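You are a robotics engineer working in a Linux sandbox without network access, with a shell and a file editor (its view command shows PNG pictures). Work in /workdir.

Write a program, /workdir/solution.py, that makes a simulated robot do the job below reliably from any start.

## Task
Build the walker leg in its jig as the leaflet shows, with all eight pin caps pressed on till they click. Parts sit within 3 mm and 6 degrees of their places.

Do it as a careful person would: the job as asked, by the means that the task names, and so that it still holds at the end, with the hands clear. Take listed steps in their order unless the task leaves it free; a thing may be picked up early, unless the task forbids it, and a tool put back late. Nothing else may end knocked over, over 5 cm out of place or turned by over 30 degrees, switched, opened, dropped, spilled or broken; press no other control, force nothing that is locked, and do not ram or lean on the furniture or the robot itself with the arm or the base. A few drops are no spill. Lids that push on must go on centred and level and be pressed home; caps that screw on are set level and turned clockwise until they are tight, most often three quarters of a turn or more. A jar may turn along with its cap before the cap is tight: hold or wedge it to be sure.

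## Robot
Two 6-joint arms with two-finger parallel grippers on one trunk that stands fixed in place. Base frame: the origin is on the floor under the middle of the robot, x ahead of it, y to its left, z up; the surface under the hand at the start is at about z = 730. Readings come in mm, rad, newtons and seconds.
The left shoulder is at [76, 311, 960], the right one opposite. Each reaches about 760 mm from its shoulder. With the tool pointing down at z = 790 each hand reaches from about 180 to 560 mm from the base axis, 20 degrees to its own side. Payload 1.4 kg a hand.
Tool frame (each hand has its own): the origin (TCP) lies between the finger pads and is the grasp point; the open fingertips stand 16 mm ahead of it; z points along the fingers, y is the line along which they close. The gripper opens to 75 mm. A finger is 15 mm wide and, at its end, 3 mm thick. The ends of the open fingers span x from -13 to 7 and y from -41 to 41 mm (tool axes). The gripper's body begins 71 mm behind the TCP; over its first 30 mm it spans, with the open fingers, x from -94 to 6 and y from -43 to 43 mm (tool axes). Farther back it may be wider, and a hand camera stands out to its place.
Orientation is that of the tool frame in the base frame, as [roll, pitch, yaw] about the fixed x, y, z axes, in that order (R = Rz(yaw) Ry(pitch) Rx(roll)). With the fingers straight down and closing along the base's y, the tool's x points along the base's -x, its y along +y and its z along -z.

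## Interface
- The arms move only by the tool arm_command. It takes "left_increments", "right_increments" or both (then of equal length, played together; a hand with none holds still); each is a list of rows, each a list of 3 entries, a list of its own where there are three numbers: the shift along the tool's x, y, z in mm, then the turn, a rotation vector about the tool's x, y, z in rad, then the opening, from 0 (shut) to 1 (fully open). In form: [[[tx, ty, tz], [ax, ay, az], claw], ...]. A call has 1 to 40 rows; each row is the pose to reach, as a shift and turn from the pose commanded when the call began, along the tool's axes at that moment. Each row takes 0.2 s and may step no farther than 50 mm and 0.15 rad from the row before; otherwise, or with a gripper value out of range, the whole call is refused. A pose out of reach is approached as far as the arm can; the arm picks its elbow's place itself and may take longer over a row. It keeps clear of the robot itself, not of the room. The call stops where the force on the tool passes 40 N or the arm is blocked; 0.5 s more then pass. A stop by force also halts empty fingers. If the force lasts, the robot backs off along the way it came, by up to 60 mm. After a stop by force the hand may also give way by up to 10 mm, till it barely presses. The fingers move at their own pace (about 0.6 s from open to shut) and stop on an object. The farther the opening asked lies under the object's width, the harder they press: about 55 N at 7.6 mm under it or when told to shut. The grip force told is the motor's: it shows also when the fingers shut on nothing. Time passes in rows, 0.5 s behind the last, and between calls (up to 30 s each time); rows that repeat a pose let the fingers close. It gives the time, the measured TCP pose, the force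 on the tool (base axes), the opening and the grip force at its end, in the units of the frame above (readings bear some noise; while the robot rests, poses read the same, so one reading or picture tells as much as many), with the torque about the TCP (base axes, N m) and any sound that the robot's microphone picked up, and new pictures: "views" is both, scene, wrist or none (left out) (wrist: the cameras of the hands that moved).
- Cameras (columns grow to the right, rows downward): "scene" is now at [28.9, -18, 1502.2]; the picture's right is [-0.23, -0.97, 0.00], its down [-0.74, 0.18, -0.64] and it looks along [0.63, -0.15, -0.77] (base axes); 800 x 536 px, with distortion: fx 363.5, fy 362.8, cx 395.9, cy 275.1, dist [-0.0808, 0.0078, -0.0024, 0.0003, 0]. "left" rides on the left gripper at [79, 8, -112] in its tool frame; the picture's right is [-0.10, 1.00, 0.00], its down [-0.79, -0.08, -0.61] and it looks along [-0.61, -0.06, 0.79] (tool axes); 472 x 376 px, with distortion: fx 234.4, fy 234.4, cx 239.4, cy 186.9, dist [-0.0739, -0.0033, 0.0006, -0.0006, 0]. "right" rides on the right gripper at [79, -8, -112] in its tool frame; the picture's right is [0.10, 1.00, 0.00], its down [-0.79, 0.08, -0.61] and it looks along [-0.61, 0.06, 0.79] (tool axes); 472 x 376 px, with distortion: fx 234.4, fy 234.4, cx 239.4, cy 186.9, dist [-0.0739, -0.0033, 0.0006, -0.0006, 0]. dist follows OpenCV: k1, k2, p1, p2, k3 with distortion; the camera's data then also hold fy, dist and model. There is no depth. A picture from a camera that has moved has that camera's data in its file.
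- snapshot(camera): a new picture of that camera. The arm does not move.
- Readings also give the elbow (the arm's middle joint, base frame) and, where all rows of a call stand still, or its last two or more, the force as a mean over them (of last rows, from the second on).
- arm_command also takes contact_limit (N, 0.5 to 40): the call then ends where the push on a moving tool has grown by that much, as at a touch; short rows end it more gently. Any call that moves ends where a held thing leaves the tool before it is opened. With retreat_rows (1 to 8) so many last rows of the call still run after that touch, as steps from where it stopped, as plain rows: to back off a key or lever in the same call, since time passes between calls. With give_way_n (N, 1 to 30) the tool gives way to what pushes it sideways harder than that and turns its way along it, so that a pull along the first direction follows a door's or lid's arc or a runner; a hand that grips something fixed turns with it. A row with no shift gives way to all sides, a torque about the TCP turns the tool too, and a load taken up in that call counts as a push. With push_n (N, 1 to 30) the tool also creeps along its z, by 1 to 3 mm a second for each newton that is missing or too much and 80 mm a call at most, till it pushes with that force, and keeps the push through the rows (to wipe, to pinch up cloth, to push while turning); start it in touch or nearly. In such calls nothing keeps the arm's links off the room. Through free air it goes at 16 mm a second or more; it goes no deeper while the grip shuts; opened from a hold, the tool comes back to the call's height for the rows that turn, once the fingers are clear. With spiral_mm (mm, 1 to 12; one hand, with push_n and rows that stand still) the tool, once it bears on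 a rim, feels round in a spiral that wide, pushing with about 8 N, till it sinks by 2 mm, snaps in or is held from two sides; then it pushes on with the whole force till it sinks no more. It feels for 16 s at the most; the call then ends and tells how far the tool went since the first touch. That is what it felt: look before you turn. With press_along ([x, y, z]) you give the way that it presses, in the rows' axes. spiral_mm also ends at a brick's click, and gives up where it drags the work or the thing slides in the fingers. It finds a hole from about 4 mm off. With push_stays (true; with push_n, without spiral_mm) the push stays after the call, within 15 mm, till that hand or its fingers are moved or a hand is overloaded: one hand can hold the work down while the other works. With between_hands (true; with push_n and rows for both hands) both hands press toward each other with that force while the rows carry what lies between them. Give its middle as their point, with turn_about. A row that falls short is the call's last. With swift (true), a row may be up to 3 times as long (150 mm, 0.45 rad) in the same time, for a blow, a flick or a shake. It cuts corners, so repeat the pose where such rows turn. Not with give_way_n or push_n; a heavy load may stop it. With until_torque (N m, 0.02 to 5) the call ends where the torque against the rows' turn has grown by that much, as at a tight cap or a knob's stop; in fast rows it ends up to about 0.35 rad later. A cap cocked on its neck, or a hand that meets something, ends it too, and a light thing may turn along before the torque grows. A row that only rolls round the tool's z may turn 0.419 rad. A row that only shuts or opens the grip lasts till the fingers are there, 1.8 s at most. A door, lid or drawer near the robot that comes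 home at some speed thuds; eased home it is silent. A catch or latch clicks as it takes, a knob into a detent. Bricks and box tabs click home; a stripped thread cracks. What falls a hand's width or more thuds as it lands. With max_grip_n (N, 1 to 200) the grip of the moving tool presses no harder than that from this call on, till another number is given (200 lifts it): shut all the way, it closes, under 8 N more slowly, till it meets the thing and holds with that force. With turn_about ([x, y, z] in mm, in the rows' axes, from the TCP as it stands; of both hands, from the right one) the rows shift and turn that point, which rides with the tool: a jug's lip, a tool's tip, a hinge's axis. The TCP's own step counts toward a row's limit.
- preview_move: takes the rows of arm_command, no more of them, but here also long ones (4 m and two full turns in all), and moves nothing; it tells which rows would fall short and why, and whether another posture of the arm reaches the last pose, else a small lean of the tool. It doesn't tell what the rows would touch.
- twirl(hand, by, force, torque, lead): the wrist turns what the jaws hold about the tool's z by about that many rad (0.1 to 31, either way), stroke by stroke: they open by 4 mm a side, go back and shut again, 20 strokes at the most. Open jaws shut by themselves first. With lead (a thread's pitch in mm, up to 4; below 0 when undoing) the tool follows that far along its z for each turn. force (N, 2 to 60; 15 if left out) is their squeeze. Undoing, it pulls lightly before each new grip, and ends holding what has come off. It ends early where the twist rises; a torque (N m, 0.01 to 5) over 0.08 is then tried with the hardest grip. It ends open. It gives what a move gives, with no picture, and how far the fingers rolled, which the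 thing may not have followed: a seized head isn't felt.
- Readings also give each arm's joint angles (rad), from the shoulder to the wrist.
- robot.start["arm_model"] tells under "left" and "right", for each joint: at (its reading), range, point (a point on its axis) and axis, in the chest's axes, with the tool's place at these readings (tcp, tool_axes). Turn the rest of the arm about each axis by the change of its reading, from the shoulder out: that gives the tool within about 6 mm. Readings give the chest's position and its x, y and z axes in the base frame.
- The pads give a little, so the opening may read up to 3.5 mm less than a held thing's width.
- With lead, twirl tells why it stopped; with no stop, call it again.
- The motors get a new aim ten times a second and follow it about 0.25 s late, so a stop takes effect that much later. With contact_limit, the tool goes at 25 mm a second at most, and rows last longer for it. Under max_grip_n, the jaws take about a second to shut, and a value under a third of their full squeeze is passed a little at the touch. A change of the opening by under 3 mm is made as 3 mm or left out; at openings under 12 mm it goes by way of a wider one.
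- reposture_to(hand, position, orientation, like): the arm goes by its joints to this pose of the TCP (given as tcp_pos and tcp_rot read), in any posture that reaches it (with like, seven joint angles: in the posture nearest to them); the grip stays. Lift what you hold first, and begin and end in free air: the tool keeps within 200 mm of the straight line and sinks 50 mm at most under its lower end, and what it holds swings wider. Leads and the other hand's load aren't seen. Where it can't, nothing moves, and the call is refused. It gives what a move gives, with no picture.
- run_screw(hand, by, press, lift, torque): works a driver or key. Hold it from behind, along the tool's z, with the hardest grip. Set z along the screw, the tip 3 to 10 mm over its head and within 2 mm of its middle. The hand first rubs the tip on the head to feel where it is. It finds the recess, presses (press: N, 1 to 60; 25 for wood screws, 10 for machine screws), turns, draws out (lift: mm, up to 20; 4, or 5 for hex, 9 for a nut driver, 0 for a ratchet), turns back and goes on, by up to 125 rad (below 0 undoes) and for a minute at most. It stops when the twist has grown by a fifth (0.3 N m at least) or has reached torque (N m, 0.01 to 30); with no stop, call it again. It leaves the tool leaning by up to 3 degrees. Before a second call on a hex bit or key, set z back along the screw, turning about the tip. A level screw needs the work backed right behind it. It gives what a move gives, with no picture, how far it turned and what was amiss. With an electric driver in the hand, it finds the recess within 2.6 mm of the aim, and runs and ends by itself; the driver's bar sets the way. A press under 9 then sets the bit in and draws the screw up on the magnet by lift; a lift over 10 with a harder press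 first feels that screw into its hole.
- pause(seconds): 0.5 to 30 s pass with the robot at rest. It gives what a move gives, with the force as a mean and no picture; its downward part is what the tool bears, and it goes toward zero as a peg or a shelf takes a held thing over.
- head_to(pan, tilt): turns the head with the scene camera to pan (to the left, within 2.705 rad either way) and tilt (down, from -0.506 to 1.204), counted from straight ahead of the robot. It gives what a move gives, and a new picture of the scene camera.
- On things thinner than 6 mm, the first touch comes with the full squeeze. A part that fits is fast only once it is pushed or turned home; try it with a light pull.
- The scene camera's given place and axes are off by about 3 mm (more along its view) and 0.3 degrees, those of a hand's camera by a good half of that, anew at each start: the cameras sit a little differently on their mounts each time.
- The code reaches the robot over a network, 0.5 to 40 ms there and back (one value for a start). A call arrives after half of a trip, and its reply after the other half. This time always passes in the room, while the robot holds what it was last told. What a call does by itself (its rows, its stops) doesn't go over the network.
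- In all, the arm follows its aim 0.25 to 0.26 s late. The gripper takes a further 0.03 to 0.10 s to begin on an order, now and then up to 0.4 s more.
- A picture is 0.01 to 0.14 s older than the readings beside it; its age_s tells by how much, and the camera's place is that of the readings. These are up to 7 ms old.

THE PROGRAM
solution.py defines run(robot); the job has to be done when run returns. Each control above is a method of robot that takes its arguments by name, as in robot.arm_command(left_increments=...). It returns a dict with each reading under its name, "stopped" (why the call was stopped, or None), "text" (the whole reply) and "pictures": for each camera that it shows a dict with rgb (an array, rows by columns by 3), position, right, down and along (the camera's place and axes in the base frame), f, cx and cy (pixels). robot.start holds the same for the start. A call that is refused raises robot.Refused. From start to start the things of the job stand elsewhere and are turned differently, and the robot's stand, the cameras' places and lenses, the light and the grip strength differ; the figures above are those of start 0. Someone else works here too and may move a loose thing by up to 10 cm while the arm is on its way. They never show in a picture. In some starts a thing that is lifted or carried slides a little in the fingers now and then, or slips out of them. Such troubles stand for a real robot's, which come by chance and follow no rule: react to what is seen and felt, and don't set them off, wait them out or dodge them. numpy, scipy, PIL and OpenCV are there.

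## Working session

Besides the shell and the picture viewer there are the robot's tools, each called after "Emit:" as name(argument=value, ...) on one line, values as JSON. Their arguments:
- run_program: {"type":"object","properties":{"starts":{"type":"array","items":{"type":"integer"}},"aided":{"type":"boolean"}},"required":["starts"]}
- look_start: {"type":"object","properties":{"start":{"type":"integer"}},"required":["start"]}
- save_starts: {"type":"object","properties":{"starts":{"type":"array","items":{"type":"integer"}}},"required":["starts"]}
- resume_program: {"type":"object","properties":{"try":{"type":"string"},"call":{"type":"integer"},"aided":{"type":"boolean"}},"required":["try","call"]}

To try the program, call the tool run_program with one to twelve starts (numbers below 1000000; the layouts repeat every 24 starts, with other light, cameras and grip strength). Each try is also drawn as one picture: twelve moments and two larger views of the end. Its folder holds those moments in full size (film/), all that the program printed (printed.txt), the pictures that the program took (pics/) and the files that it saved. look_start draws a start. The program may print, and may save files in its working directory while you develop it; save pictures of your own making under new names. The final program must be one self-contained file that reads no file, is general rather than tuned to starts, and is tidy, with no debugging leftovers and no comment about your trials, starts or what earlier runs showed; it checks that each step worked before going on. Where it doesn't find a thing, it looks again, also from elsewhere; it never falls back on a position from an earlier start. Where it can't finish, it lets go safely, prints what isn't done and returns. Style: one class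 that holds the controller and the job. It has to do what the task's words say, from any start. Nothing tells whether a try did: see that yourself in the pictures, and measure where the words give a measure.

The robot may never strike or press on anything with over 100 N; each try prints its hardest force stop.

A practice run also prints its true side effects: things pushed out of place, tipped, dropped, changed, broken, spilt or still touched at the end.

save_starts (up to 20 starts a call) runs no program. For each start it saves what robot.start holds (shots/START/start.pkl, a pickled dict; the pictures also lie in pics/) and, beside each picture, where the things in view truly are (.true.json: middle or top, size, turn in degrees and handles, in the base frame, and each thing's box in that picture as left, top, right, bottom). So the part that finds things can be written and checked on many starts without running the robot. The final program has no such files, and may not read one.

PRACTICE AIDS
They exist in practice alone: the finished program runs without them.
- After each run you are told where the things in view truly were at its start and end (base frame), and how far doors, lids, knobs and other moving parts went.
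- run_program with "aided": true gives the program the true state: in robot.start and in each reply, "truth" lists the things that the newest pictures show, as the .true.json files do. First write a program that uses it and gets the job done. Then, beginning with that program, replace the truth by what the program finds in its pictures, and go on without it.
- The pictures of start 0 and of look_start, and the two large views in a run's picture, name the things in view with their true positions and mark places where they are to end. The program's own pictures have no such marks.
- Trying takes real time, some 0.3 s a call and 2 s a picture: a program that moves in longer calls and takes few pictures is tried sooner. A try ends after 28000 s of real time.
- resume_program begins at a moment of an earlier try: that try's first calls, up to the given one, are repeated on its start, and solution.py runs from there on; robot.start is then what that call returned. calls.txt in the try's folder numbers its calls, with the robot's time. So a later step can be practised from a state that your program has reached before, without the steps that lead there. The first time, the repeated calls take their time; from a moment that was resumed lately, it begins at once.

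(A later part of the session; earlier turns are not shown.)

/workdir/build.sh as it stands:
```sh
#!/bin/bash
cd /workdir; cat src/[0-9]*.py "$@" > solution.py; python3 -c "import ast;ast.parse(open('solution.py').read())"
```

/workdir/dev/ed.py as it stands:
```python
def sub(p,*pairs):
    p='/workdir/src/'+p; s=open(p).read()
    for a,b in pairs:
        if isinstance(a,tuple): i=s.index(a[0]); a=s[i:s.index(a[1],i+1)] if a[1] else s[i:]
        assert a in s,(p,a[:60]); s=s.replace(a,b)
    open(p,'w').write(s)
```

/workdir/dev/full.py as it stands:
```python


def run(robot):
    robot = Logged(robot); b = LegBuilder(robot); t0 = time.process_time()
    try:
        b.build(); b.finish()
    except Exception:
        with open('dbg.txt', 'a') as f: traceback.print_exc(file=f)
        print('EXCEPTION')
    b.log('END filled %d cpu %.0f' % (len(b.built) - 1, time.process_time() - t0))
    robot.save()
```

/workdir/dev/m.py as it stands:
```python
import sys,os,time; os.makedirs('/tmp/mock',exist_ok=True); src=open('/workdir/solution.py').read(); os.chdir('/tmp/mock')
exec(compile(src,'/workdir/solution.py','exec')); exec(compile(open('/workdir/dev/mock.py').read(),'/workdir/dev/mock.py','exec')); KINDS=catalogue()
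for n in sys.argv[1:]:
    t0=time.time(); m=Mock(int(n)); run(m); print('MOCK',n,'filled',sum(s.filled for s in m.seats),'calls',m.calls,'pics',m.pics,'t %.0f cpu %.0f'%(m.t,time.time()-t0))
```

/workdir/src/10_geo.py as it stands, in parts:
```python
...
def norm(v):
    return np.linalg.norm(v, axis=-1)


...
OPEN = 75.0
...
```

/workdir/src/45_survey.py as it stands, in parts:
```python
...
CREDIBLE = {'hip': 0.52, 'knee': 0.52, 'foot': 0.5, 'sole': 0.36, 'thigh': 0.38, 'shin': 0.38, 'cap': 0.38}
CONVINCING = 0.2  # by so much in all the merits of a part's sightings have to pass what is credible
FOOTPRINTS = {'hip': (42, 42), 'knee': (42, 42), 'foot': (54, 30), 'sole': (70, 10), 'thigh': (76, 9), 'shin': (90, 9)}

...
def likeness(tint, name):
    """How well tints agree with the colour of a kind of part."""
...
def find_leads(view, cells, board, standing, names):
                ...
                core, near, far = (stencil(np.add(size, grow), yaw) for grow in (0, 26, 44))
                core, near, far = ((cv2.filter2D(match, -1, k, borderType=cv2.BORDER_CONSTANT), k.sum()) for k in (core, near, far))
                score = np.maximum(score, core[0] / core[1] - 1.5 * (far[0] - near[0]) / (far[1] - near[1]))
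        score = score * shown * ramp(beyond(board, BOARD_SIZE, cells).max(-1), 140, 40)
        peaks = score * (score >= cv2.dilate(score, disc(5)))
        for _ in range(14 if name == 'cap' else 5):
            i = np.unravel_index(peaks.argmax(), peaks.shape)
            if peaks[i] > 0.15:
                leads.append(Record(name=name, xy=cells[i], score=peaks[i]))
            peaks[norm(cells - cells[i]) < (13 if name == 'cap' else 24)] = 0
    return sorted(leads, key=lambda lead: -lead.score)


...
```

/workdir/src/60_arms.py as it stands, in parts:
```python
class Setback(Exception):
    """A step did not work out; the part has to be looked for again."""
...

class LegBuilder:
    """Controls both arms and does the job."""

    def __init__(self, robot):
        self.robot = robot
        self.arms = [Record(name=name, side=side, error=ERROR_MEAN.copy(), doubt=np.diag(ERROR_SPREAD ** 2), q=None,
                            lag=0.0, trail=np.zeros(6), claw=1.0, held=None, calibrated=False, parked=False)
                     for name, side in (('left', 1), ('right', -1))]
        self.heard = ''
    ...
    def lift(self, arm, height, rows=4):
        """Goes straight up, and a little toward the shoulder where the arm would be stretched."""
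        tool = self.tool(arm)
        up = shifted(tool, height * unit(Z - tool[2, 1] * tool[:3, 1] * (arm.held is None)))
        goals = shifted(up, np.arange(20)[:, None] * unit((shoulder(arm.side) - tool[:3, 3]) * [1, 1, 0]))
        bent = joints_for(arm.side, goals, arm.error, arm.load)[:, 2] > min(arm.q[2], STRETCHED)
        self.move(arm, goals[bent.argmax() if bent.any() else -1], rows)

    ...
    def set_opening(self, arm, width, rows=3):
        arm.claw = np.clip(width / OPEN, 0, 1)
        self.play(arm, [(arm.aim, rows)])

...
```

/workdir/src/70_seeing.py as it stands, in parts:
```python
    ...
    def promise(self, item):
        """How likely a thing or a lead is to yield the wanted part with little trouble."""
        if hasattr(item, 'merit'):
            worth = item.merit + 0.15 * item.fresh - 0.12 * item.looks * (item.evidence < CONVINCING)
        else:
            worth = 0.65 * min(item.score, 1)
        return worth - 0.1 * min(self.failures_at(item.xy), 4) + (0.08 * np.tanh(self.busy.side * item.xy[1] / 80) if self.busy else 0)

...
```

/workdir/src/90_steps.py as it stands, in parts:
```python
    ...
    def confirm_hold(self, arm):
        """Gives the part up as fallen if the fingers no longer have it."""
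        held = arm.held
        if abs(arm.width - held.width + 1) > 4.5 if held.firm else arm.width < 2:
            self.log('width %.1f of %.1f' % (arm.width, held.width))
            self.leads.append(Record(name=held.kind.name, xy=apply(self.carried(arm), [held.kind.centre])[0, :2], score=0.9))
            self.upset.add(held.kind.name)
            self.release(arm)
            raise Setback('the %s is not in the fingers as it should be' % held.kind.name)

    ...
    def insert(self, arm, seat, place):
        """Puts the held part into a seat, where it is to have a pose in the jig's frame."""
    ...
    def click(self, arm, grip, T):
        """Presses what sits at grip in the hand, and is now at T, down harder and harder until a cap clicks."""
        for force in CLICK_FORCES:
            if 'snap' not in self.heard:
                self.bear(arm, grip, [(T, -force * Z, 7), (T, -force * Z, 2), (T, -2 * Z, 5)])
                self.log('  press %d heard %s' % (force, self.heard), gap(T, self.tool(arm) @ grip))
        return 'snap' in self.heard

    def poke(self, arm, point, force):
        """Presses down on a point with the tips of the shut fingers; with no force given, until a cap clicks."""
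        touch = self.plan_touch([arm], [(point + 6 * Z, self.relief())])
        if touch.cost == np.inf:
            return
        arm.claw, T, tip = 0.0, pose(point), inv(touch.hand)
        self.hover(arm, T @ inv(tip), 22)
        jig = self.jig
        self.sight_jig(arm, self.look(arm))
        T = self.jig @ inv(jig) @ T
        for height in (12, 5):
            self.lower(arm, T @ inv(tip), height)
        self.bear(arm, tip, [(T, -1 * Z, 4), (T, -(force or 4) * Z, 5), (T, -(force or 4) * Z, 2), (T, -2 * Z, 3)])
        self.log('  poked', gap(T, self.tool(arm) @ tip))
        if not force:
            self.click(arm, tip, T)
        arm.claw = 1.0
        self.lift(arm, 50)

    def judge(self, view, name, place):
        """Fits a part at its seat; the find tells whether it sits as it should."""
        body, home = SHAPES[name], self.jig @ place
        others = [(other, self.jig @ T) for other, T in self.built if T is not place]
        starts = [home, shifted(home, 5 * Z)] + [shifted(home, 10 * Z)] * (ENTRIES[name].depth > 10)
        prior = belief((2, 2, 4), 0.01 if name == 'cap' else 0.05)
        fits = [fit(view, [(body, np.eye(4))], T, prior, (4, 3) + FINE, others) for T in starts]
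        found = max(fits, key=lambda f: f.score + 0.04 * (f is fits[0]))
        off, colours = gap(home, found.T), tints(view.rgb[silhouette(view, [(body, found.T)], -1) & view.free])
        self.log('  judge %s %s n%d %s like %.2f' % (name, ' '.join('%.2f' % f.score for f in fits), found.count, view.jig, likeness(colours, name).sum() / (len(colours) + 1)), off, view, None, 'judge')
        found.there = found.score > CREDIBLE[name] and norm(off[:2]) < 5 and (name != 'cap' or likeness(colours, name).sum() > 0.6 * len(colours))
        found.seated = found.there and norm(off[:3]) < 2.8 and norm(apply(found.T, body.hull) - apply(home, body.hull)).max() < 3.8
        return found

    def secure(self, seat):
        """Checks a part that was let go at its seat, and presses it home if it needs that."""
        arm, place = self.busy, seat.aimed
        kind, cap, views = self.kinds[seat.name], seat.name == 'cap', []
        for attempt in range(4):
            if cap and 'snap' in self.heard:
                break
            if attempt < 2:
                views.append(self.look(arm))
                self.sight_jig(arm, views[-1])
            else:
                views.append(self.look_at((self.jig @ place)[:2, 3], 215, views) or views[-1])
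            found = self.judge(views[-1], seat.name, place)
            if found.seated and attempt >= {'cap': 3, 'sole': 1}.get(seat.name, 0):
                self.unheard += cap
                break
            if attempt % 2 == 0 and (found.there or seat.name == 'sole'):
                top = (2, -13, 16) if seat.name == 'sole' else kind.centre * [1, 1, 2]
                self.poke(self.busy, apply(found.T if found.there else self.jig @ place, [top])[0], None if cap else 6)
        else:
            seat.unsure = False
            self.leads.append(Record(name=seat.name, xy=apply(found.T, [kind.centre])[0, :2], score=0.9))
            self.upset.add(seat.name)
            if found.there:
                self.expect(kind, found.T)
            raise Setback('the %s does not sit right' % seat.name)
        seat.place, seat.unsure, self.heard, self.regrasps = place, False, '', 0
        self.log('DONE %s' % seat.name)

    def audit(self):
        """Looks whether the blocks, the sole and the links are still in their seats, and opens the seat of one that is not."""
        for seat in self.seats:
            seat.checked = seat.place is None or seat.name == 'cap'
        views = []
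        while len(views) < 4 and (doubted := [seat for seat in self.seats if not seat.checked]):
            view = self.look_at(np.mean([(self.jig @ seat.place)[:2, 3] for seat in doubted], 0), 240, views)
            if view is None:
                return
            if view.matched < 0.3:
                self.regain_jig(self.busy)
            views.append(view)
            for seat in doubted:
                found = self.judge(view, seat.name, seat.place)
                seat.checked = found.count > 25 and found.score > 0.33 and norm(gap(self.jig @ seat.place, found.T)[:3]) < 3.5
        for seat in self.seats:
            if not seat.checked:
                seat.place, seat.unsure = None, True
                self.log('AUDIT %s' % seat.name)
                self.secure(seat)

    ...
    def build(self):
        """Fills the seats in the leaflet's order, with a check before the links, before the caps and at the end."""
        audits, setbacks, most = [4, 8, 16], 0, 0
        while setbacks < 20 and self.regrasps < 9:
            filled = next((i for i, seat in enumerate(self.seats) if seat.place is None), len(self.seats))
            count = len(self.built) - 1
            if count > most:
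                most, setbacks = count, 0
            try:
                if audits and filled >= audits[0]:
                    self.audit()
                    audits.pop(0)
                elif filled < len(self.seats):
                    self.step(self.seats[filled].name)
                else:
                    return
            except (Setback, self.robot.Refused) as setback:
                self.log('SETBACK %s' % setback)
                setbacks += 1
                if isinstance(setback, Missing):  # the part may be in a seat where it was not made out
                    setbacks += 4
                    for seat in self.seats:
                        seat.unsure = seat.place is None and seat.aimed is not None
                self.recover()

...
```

```bash
cd /workdir; python3 - <<'E'
exec(open('/workdir/dev/ed.py').read())
sub('90_steps.py',
("""            self.click(arm, tip, T)
        arm.claw = 1.0
        self.lift(arm, 50)
""","""            self.click(arm, tip, T)
        self.lift(arm, 50)
        self.set_opening(arm, OPEN, 4)
"""),
("""        found.there = found.score > CREDIBLE[name] and norm(off[:2]) < 5 and (name != 'cap' or likeness(colours, name).sum() > 0.6 * len(colours))
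""","""        coloured = likeness(colours, name).sum() > (0.6 if name == 'cap' else 0.12) * len(colours)
        found.there = found.score > max(CREDIBLE[name], 0.4) and norm(off[:2]) < 5 and coloured
"""),
("""seat.checked = found.count > 25 and found.score > 0.33 and norm(""","""seat.checked = found.there and found.count > 25 and norm("""),
("""[0, :2], score=0.9))
            self.upset.add(held.kind.name)""","""[0, :2], score=URGENT))
            self.upset.add(held.kind.name)"""),
("""[0, :2], score=0.9))
            self.upset.add(seat.name)""","""[0, :2], score=URGENT))
            self.upset.add(seat.name)"""),
("""raise Setback('the %s does not sit right' % seat.name)""","""raise Misplaced('the %s does not sit right' % seat.name)"""),
("""                if isinstance(setback, Missing):  # the part may be in a seat where it was not made out
""","""                if isinstance(setback, Misplaced) and 0 not in audits:  # what it rests on may have moved
                    audits.insert(0, 0)
                if isinstance(setback, Missing):  # the part may be in a seat where it was not made out
"""),
)
sub('60_arms.py',("""class LegBuilder:""","""class Misplaced(Setback):
    \"\"\"A part that was put into its seat does not sit there.\"\"\"


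class LegBuilder:"""))
sub('45_survey.py',("xy=cells[i], score=peaks[i]))","xy=cells[i], score=min(peaks[i], 1)))"),
("FOOTPRINTS = {","URGENT = 2.0  # the score of a lead to a part that has strayed, and is to be fetched before more is built round it\nFOOTPRINTS = {"))
sub('70_seeing.py',("worth = 0.65 * min(item.score, 1)","worth = 0.65 * item.score"))
E
cat src/30_vision.py src/40_plan.py src/55_entry.py
```

```text
# ---------------------------------------------------------------- fitting shapes to pictures

SIGHT = unit(np.array([-0.36, 0, 0.93]))  # a line of sight that passes the fingers, in the tool's axes


def heightened(rgb):
    """The picture with more contrast between grey and green, for dark parts differ from the board in little else."""
    green = cv2.GaussianBlur(np.float32(rgb) @ np.float32([-0.5, 1, -0.5]), (0, 0), 0.6)
    return rgb + np.clip(green, -6, 26)[..., None] * np.float32([-0.6, 1.2, -0.6])


def make_view(picture):
    """A picture with its camera's data; 'free' marks the pixels that may be used."""
    U, _, V = np.linalg.svd(np.c_[picture['right'], picture['down'], picture['along']])
    rgb = np.ascontiguousarray(picture['rgb'], np.uint8)
    free = np.zeros(rgb.shape[:2], bool)
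    free[3:-3, 3:-3] = True
    return Record(rgb=rgb, image=heightened(rgb), free=free, T=pose(picture['position'], U @ V), maps=None,
                  f=np.array([picture['f'], picture.get('fy', picture['f'])]), c=np.array([picture['cx'], picture['cy']]),
                  dist=np.array(picture.get('dist', np.zeros(5)), float))


def project(view, points):
    p = (points - view.T[:3, 3]) @ view.T[:3, :3]
    x, y = np.moveaxis(np.clip(p[..., :2] / np.maximum(p[..., 2:], 1e-3), -5, 5), -1, 0)
    r = np.minimum(x * x + y * y, 2.2)
    k1, k2, p1, p2, k3 = view.dist
    g = 1 + r * (k1 + r * (k2 + r * k3))
    return np.stack([x * g + 2 * p1 * x * y + p2 * (r + 2 * x * x), y * g + p1 * (r + 2 * y * y) + 2 * p2 * x * y], -1) * view.f + view.c


def rays(view, pixels):
    K = np.array([[view.f[0], 0, view.c[0]], [0, view.f[1], view.c[1]], [0, 0, 1]])
    a = cv2.undistortPoints(np.asarray(pixels, float).reshape(-1, 1, 2), K, view.dist)[:, 0]
    return unit(np.c_[a, np.ones(len(a))]) @ view.T[:3, :3].T


def on_plane(view, pixels, z):
    d = rays(view, pixels)
    return view.T[:3, 3] + d * ((z - view.T[2, 3]) / np.minimum(d[:, 2], -0.02))[:, None]


def at(image, pixels):
    """The image's values at the nearest pixels."""
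    u, v = np.moveaxis(np.round(pixels).astype(int), -1, 0)
    return image[np.clip(v, 0, image.shape[0] - 1), np.clip(u, 0, image.shape[1] - 1)]


def fill(image, polygon, value=1):
    cv2.fillPoly(image, [np.round(np.clip(polygon, -4000, 4000) * 16).astype(np.int32)], value, shift=4)


def convex(points):
    return cv2.convexHull(np.asarray(points, np.float32))[:, 0]


def disc(radius):
    return cv2.getStructuringElement(cv2.MORPH_ELLIPSE, (2 * radius + 1, 2 * radius + 1))


def mask_hand(view, tool, width, margin):
    """Takes the fingers and the gripper's body out of a hand camera's free pixels."""
    mask = np.zeros(view.free.shape, np.uint8)
    for side in (0, 1):
        for (x0, z0), (x1, z1) in zip(FINGER[2:], FINGER[3:]):
            piece = fingers(width, np.array([(7, z0), (x0, z0), (x1, z1), (7, z1)])).reshape(2, -1, 3)[side]
            fill(mask, convex(project(view, apply(tool, piece))))
    fill(mask, convex(project(view, apply(tool, grid([-94, 7], [-66, 0, 66], [-66, -150])))))
    view.free &= cv2.dilate(mask, disc(margin)) == 0


def hidden(body, points, eye):
    """Which of the points the body hides from the eye (all in the body's frame)."""
    far = norm(eye - points)
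    D = (eye - points) / far[:, None]
    rise = np.where(np.abs(D[:, 2]) < 1e-6, 1e-6, D[:, 2])
    out = np.zeros(len(points), bool)
    for A, B, bottom, top in body.walls:
        t0, t1 = (bottom + 0.05 - points[:, 2]) / rise, (top - 0.05 - points[:, 2]) / rise
        enter, leave = np.maximum(np.minimum(t0, t1), 0.6), np.minimum(np.maximum(t0, t1), far)
        c = (A.min(0) + A.max(0)) / 2
        miss = np.abs(D[:, 0] * (c[1] - points[:, 1]) - D[:, 1] * (c[0] - points[:, 0]))
        k = np.flatnonzero((leave > enter) & (miss <= norm(A - c).max() * norm(D[:, :2])) & ~out)
        if not len(k):
            continue
        p, d = points[k, :2], D[k, :2]
        n = np.c_[-d[:, 1], d[:, 0]]
        a, b = (n @ ends.T - (n * p).sum(1)[:, None] for ends in (A, B))
        i, j = np.nonzero((a > 0) != (b > 0))
        crossing = A[j] + (B[j] - A[j]) * (a[i, j] / (a[i, j] - b[i, j]))[:, None]
        t = ((crossing - p[i]) * d[i]).sum(1) / (d[i] ** 2).sum(1)
        before = np.bincount(i, t < enter[k][i], len(k))
        within = np.bincount(i, (t >= enter[k][i]) & (t <= leave[k][i]), len(k))
        out[k] = (before % 2 == 1) | (within > 0)
    return out


def seen_edges(view, bodies, others=()):
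    """The edge samples of the bodies, each a (shape, pose), that the camera sees past them and the others."""
    rows = []
    for body, T in bodies:
        to_eye = apply(inv(T), [view.T[:3, 3]]) - body.points
        left, right = (body.left * to_eye).sum(1) > 0, (body.right * to_eye).sum(1) > 0
        k = (left != right) | (left & right & body.sharp)
        rows.append(np.c_[apply(T, body.points[k]), body.tangents[k] @ T[:3, :3].T, body.weights[k],
                          np.where(left[k], body.tones[k, 0], body.tones[k, 1])])
    edges = np.vstack(rows)
    edges = edges[((edges[:, :3] - view.T[:3, 3]) @ view.T[:3, 2] > 20) & at(view.free, project(view, edges[:, :3]))]
    for body, T in [*bodies, *others]:
        edges = edges[~hidden(body, apply(inv(T), edges[:, :3]), apply(inv(T), [view.T[:3, 3]])[0])]
    return edges


def trace(view, edges, motion):
    """Moved edge samples: their places, pixels, normals in the picture and weights."""
    points = apply(motion, edges[:, :3])
    pixels = project(view, points)
    t = project(view, points + 0.1 * edges[:, 3:6] @ motion[:3, :3].T) - pixels
    return points, pixels, unit(np.c_[-t[:, 1], t[:, 0]]), edges[:, 6] * np.minimum(1, 15 * norm(t))


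def find_edges(view, pixels, normals, reach, tones):
    """Offset along the normal and strength of the likeliest edge near each pixel."""
    s = np.arange(-np.ceil(reach) - 2, np.ceil(reach) + 2.1, 0.5)
    line = (pixels[:, None] + s[:, None] * normals[:, None]).astype(np.float32)
    aside = np.c_[normals[:, 1], -normals[:, 0]].astype(np.float32)[:, None]
    profile = sum(cv2.remap(view.image, line + a * aside, None, cv2.INTER_CUBIC, borderMode=cv2.BORDER_REPLICATE) for a in (-1, 0, 1)) / 3
    slope = (profile[:, 3:] + profile[:, 2:-1] / 2 - profile[:, 1:-2] / 2 - profile[:, :-3]) / 1.75
    g, s = norm(slope), (s[3:] + s[:-3]) / 2
    peak = (g[:, 1:-1] >= g[:, :-2]) & (g[:, 1:-1] > g[:, 2:]) & (slope[:, 1:-1].sum(2) * tones[:, None] >= 0)
    score = peak * np.sqrt(np.maximum(g[:, 1:-1] - 3, 0)) * np.exp(-0.5 * (s[1:-1] / (0.7 * reach)) ** 2)
    i, j = np.arange(len(g)), score.argmax(1) + 1
    offset = s[j] + 0.25 * (g[i, j - 1] - g[i, j + 1]) / np.minimum(g[i, j - 1] - 2 * g[i, j] + g[i, j + 1], -1e-6)
    before, after = profile[i, j - 1].mean(1), profile[i, j + 4].mean(1)
    offset -= 0.35 * (before - after) / (before + after + 1)  # bright areas bleed into dark ones
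    found = score[i, j - 1] > 0
    return offset * found, g[i, j] * found


def belief(shift, turn, axes=np.eye(3)):
    """Information on a nudge, from its spreads along and about the given axes."""
    A = np.kron(np.eye(2), axes)
    return A @ np.diag(np.r_[np.broadcast_to(shift, 3), np.broadcast_to(turn, 3)] ** -2.0) @ A.T


FINE, COARSE = (3, 2, 2, 1.5, 1.5), (8, 6, 5, 4, 3, 2, 2, 1.5, 1.5)


def fit(view, bodies, T, prior, reaches=FINE, others=(), start=None):
    """Fits a rigid group of (shape, pose in the group) to the picture's edges, held to T by the prior.

    Gives the pose, the share of its edges that were found there, their number and the information won.
    """
    expected, T = T, T if start is None else start
    for i, reach in enumerate(reaches):
        if i % 3 == 0:
            edges, back = seen_edges(view, [(body, T @ inner) for body, inner in bodies], others), inv(T)
        if len(edges) < 8:
            return Record(T=T, score=0.0, all_round=0.0, count=0.0, info=prior)
        points, pixels, normals, weights = trace(view, edges, T @ back)
        offset, strength = find_edges(view, pixels, normals, reach, edges[:, 7])
        G = np.stack([((project(view, points + 0.1 * axis) - pixels) * normals).sum(1) * 10 for axis in (X, Y, Z)], 1)
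        J = np.c_[G, np.cross(points - T[:3, 3], G)]
        trust, step, pull = weights * strength ** 2 / (strength ** 2 + 150), np.zeros(6), prior @ gap(T, expected)
        for _ in range(3):
            w = trust / (1 + ((offset - J @ step) / (0.25 * reach)) ** 2)
            info = J.T @ (J * w[:, None]) + prior
            step = np.linalg.solve(info, J.T @ (w * offset) + pull)
        T = nudged(T, step)
    hits = trust * np.exp(-0.5 * ((offset - J @ step) / 0.6) ** 2)
    outward = normals * np.sign((normals * (pixels - pixels.mean(0))).sum(1))[:, None]
    side = np.round(np.arctan2(outward[:, 1], outward[:, 0]) * 3 / np.pi).astype(int) % 6
    evenly = 1 / (np.bincount(side, weights)[side] + 4)
    return Record(T=T, score=hits.sum() / weights.sum(), all_round=hits @ evenly / (weights @ evenly), count=weights.sum(), info=info)


def slide(view, bodies, T, reach):
    """The pose, swung about the camera, whose edges best meet the picture's within so many pixels; and how well."""
    if view.maps is None:
        smooth = cv2.GaussianBlur(view.image, (0, 0), 0.8)
        gx, gy = cv2.Sobel(smooth, -1, 1, 0) / 8, cv2.Sobel(smooth, -1, 0, 1) / 8
        g = [norm(gx * np.cos(a) + gy * np.sin(a)) for a in np.arange(8) * np.pi / 8]
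        g = [np.maximum(g[i] - g[i - 4], 0) ** 2 for i in range(8)]
        view.maps = np.pad([cv2.GaussianBlur(np.float32(e / (e + 60) * view.free), (0, 0), 1.0) for e in g], ((0, 0), (60, 60), (60, 60)))
    edges = seen_edges(view, [(body, T @ inner) for body, inner in bodies])
    if len(edges) < 8:
        return T, 0.0
    _, pixels, normals, weights = trace(view, edges, np.eye(4))
    bins = np.round(np.arctan2(normals[:, 1], normals[:, 0]) * 8 / np.pi).astype(int) % 8
    votes = sum(w * view.maps[b, v - reach:v + reach + 1, u - reach:u + reach + 1]
                for b, (u, v), w in zip(bins, pixels.round().astype(int) + 60, weights))
    middle = np.average(pixels, 0, weights)
    a, b = rays(view, [middle, middle + np.unravel_index(votes.argmax(), votes.shape)[::-1] - reach])
    eye = view.T[:3, 3]
    return pose(eye, rot(np.cross(a, b))) @ pose(-eye) @ T, votes.max() / weights.sum()


# ---------------------------------------------------------------- how the parts can be held and laid down

PAD = np.array([1.0, 0.0, 11.0])


def inside(body, T, points, margin):
    """For each pose in the body's frame, whether any of the points moved by it lies over the margin deep in the body."""
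    hit = np.zeros(len(T), bool)
    for corners in body.corners:
        plan, bottom, top = np.zeros((480, 480), np.uint8), corners[0, 2], corners[-1, 2]
        fill(plan, corners[:len(corners) // 2, :2] * 4 + 240)
        plan = (cv2.erode if margin > 0 else cv2.dilate)(plan, disc(round(4 * abs(margin))))
        for k in batches(np.arange(len(T)), 2000):
            p = apply(T[k], points)
            hit[k] |= ((at(plan, p[..., :2] * 4 + 240) > 0) & (p[..., 2] > bottom + margin) & (p[..., 2] < top - margin)).any(1)
    return hit


def pinches(body, centre, skew, axis, low, high, penalty=0.0):
    """Tool poses in a part's frame that close along an axis, or skew to it, on the box from low to high; with widths and costs."""
    low, high, a = np.array(low, float), np.array(high, float), np.eye(3)[axis]
    width, middle, half = (high - low) @ a, (low + high) / 2, (high - low) / 2 * (1 - a)
    face = middle + grid(*[np.linspace(-h, h, int(min(2 * h, 30)) + 1) for h in half])
    whole = np.prod(2 * np.delete(half, axis))
    steps = [np.linspace(-h, h, 7) * min(0.9, 28 / h) if h > 9.5 else 1.5 * (h > 0) * np.arange(-int(h / 1.5 + 1.4), h / 1.5 + 1.4) for h in half]
    base = np.c_[np.cross(a, np.roll(a, 1)), a, np.roll(a, 1)]
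    R = np.vstack([about(axis, np.arange(48) * np.pi / 24) @ base @ about(2, flip) @ rot(skew) for flip in (0, np.pi)])
    grasps, costs = [], []
    for spot in middle + grid(*map(np.unique, steps)):
        G = pose(spot - R @ PAD, R)
        x, _, z = np.moveaxis([apply(inv(G), face + side * width * a) for side in (-0.5, 0.5)], -1, 0)
        touch = ((z < 16) & (z > -12) & (x < 7) & (x > -4.5 - 0.85 * (16 - z))).all(0)
        share = touch.mean(1) * whole / min(150, 0.75 * whole)
        lever = touch @ face / np.maximum(touch.sum(1), 1)[:, None] - centre
        enough = share > (0.13 if skew.any() else 0.25)
        grasps.append(G[enough])
        costs.append((4 * np.maximum(1 - share, 0) ** 2 + (norm(np.cross(lever, a)) / 16) ** 2)[enough])
    G, width = np.vstack(grasps), width + 12 * norm(skew)
    hits, grazes = (inside(body, G, fingers(width + play, along(FINGER[:5], 3)), margin) for play, margin in ((1, 0.25), (11, -2.5)))
    return G[~hits], np.full((~hits).sum(), width), (np.concatenate(costs) + penalty + 3 * grazes + 25 * skew @ skew)[~hits]


def all_pinches(body, centre, boxes, skews=np.zeros((1, 3))):
    return [np.concatenate(a) for a in zip(*[pinches(body, centre, skew, *box) for box in boxes for skew in skews])]


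def makeshifts(kind):
    """Grasps that are good only for moving a part: on a pin or another narrow place, with the fingers square to it or not."""
    if kind.makeshifts is None:
        pins = [(axis, (x - 3, y - 3, 17), (x + 3, y + 3, 30)) for x, y in PINS.get(kind.name, [])[:2] for axis in (0, 1)]
        skews = np.vstack([np.zeros(3)] + [size * about(1, np.arange(8) * np.pi / 4) @ X for size in (0.2, 0.4, 0.6)])
        kind.makeshifts = [a[::len(kind.symmetries) // 12 + 1] for a in all_pinches(kind.body, kind.centre, pins or kind.boxes, skews)]
    return kind.makeshifts


def resting(body, R):
    """The pose of a body turned by R with its lowest point on the ground and its middle over the origin."""
    p = body.hull @ R.T
    return pose(-np.r_[(p.min(0) + p.max(0))[:2] / 2, p[:, 2].min()], R)


def kind_of(name, centre, boxes, symmetries=(np.eye(3),), lays=(np.eye(3),), sides=(), topples=()):
    """All that is known of a kind of part.

    boxes: where it can be pinched; lays: the attitudes it may be put down in; sides: others that it may be found in;
    topples: further leans, from each of which it falls into the nearest of the lays.
    """
    body, centre = SHAPES[name], np.array(centre, float)
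    grasps, widths, costs = all_pinches(body, centre, boxes)
    return Record(name=name, body=body, centre=centre, boxes=boxes, grasps=grasps, widths=widths, costs=costs, makeshifts=None,
                  radius=norm(body.hull[:, :2]).max(), rests=[resting(body, R) for R in (*lays, *sides)],
                  symmetries=np.array([pose(centre, R) @ pose(-centre) for R in symmetries]),
                  lays=[(resting(body, R), resting(body, R), 12.0 * (R[2, 2] < 0.5)) for R in lays]
                  + [(resting(body, R), resting(body, max(lays, key=lambda lay: lay[2] @ R[2])), 2.0 + 3 * np.arccos(R[2, 2])) for R in topples])


def catalogue():
    quarter, half, upright = np.pi / 2, np.pi, np.eye(3)
    block = dict(lays=[upright] + [about(axis, a) for axis in (0, 1) for a in (-quarter, quarter)], sides=[about(0, half)],
                 topples=[about(axis, a) for axis in (0, 1) for a in (-0.5, -0.25, 0.25, 0.5)])
    kinds = [
        kind_of('hip', (0.5, 0, 8), [(0, (-24.5, -17, 0), (24.5, 17, 16)), (1, (-15, -27, 0), (24, 27, 16))], **block),
        kind_of('knee', (0, 0, 8), [(0, (-26, -20, 0), (26, 20, 16)), (1, (-20, -27, 0), (20, 27, 16))], (upright, about(2, half)), **block),
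        kind_of('foot', (0, -8, 8), [(0, (-20, -36, 0), (20, -20, 16), 0.3), (0, (-20, -5, 0), (20, 11, 16)),
                                     (1, (-17, -39.5, 0), (1, 14.5, 16))], **block),
        kind_of('sole', (3, -3, 8), [(0, (-9, -22, 0), (9, -4, 16)), (0, (0.4, -2, 0), (9, 38, 16), 0.5),
                                     (1, (-9, -23, 0), (-2, -3, 16), 2), (2, (0.4, -36, 0), (9, 36, 16), 1)],
                lays=(upright, about(1, quarter)), sides=(about(0, half), about(0, -0.21) @ about(1, -quarter)),
                topples=[about(1, a) for a in (-0.8, -0.4, 0.35, 1.85, 2.1)] + [about(0, a) for a in (-0.25, 0.25)]),
        kind_of('cap', (0, 0, 6), [(1, (-3, -7, 1.5), (3, 7, 12)), (2, (-5, -5, 0), (5, 5, 12), 2)], about(2, np.arange(24) * half / 12),
                lays=(upright, about(1, quarter)), topples=[about(axis, a) for axis in (0, 1) for a in (-0.3, 0.3)])]
    for name in ('thigh', 'shin'):
        kinds.append(kind_of(name, (0, 0, 4), [(1, (-36, -7, 0), (36, 7, 8)), (2, (-30, -7, 0), (30, 7, 8), 1)],
                             [upright] + [about(axis, half) for axis in range(3)], sides=(about(0, quarter),),
                             topples=[about(0, a) for a in (-0.85, -0.4, 0.4, 0.85)] + [about(1, a) for a in (-0.25, 0.25)]))
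    return {kind.name: kind for kind in kinds}


# ---------------------------------------------------------------- room for the hand

def relief_pixels(points):
    return points[..., :2] + [0, 750]


def relief_of(patches):
    """Maps of the height of what stands on the table, from (outline, height) patches, with wider and wider margins."""
    heights = np.full((1500, 950), TABLE, np.float32)
    for ring, height in sorted(patches, key=lambda patch: patch[1]):
        fill(heights, relief_pixels(ring), float(height))
    return Record(sharp=cv2.dilate(heights, disc(1)), near=cv2.dilate(heights, disc(4)), blunt=cv2.dilate(heights, np.ones((19, 19), np.uint8)))


def patches_of(body, T):
    if T[2, 2] > 0.995:
        return [(p, p[:, 2].max()) for p in (apply(T, c[len(c) // 2:]) for c in body.corners)]
    return [(convex(p[:, :2]), p[:, 2].max()) for p in (apply(T, c) for c in body.corners)]


def headroom(heights, points):
    ground = at(heights, relief_pixels(points)) if np.ndim(heights) else heights
    return (points[..., 2] - ground).min(-1)


def finger_points(T, width, outline):
    sides = np.repeat([-0.5, 0.5], 2 * len(outline))[:, None]
    return apply(T, fingers(0, outline)) + sides * (np.minimum(width, OPEN)[..., None] * T[..., :3, 1])[..., None, :]


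def hand_room(relief, T, width):
    """Height of the fingertips, and of the rest of the hand, over what lies below them."""
    return (headroom(relief.sharp, finger_points(T, width, FINGER_END)),
            np.minimum(headroom(relief.blunt, finger_points(T, width, FINGER_ROOT)), headroom(relief.blunt, apply(T, HAND_BODY))))


def cramped(relief, T, width):
    """Whether fingertips that are a few mm out of place could land on something."""
    return headroom(relief.near, finger_points(T, width, FINGER_END)) < -1


FLAT = Record(sharp=0.0, near=0.0, blunt=0.0)
TIGHT_PLAY, AMPLE_PLAY = 11.0, 18.0  # by how much more than a part's width the fingers open


def room_cost(relief, T, width, slack=0.0, press=0.0):
    """Cost of the closeness of a hand to the things around while it opens from a width.

    slack is room that is granted, and press is how far the arm may yield where the open fingertips touch.
    """
    tips, body = np.minimum(hand_room(relief, T, width), np.add(hand_room(relief, T, width + TIGHT_PLAY), press)) + slack
    cost = (np.maximum(2.5 - tips, 0) / 1.5) ** 2 + (np.maximum(14 - body, 0) / 7) ** 2
    cost += sum(cramped(relief, shifted(T, slack * Z), width + play) for play in (TIGHT_PLAY, AMPLE_PLAY))
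    return np.where((tips > 0.5) & (body > 3.5), cost, np.inf)


def posture_cost(side, error, T, rise, care=1.0):
    """Cost of the postures that tool poses call for, there and so much higher; infinite where there is none."""
    cost = np.full(T.shape[:-2], np.inf)
    down = T[..., 2, 2] < -0.5
    T = T[down]
    q, above = joints_for(side, T, error, TYPICAL_LOAD), joints_for(side, shifted(T, rise * Z), error, TYPICAL_LOAD)
    margin = np.minimum(reach_margin(q), reach_margin(above) + 0.02)
    trunk = np.min([trunk_gap(shifted(T, share * rise * Z)) for share in (0, 0.5, 1)], 0)
    price = (care * (2.5 * np.arccos(np.minimum(-T[:, 2, 2], 1)) ** 2 + (np.maximum(1.1 - q[:, 2], 0) / 0.5) ** 2)
             + (np.maximum(0.2 - margin, 0) / 0.12) ** 2 + (np.maximum(35 - trunk, 0) / 20) ** 2 + (np.maximum(q[:, 2] - 2.55, 0) / 0.2) ** 2)
    price += (stretch(q) + stretch(above)) / 8
    cost[down] = np.where((margin > 0.035) & (trunk > -5), price, np.inf)
    return cost


TYPICAL_LOAD = np.array([0, 1.05, 0.45, 0.03, 0, 0])
REGRASP_COST = 6.0


def cheapest_of_each_turn(grasps, costs):
    order = np.argsort(costs)[:np.isfinite(costs).sum()]
    return order[np.sort(np.unique(np.round(grasps[order, :3, 1:3].reshape(-1, 6), 3) + 0.0, axis=0, return_index=True)[1])][:40]


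def seats_of_leg():
    """Each part's seat in the jig's frame, in the leaflet's order."""
    seats = [(name, pose((*SEATS[name], POCKET_FLOOR))) for name in ('hip', 'knee', 'foot', 'sole')]
    pins = np.vstack([np.add(PINS[name], SEATS[name]) for name in ('hip', 'knee', 'foot')])
    for name, i in (('thigh', 0), ('thigh', 1), ('shin', 4), ('shin', 5)):
        dx, dy = pins[i + 2] - pins[i]
        seats.append((name, pose((*(pins[i] + pins[i + 2]) / 2, BLOCK_TOP), about(2, np.arctan2(dy, dx)))))
    seats += [('cap', pose((*pin, LINK_TOP))) for pin in pins]
    return [Record(name=name, T=T, place=None, aimed=None, unsure=False, tried=[]) for name, T in seats]


# ---------------------------------------------------------------- how each part goes into its seat

SOLE_PROUD = 10.0  # the fingers let go of the sole this far over its seat, for the foot is in their way


def corner(x, y, toward=None, lean=None):
    """A way in for a part without a lead-in.

    The part comes tilted by lean about its lowest corner and off toward the middle of its pocket;
    it is then slid toward the pocket's corner and set level.
    """
    toward = unit(np.sign([x, y, 0.0]) if toward is None else np.array(toward))
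    return Record(low=np.array([x, y, 0.0]), toward=toward, lean=0.085 * np.cross(Z, toward) if lean is None else np.array(lean))


STRAIGHT = Record(low=np.zeros(3), toward=np.zeros(3), lean=np.zeros(3))

# depth: how far the part sinks from the first touch; home: how far over its seat it is surely in; push: in newtons.
ENTRIES = {
    'hip': Record(depth=5, home=3.2, push=7, ways=[corner(x, y * side) for x, y in ((-20, 22.5), (24, 26.5)) for side in (-1, 1)]),
    'knee': Record(depth=5, home=3.2, push=7, ways=[corner(x, y) for x in (-24, 24) for y in (-25, 25)]),
    'foot': Record(depth=5, home=3.2, push=7, ways=[corner(-19, -38.5), corner(-19, 13.5)]),
    'sole': Record(depth=16, home=13, push=5, ways=[corner(-9, -3, (-0.8, 1, 0), (-0.1, 0, 0)), corner(-9, -23, (-0.8, -1, 0), (0.1, 0, 0))]),
    'thigh': Record(depth=15, home=5, push=5, ways=[STRAIGHT]),
    'shin': Record(depth=15, home=5, push=5, ways=[STRAIGHT]),
    'cap': Record(depth=7, home=3.5, push=5, ways=[STRAIGHT]),
}
CLICK_FORCES = (22, 28)


def first_touch(seat, depth, way):
    """The pose in which a part first meets its seat."""
    T = shifted(seat, depth * Z)
    low = apply(T, [way.low])[0]
    return pose(low - 3.2 * seat[:3, :3] @ way.toward, rot(seat[:3, :3] @ way.lean)) @ pose(-low) @ T
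```

```bash
cd /workdir; ./build.sh dev/harness.py dev/full.py && (time python3 dev/m.py 14 2>&1 | tail -3)
```

```text
Not done: cap.
MOCK 14 filled 15 calls 433 pics 263 t 1030 cpu 154
real	2m40.599s
user	2m41.647s
sys	0m1.032s
```

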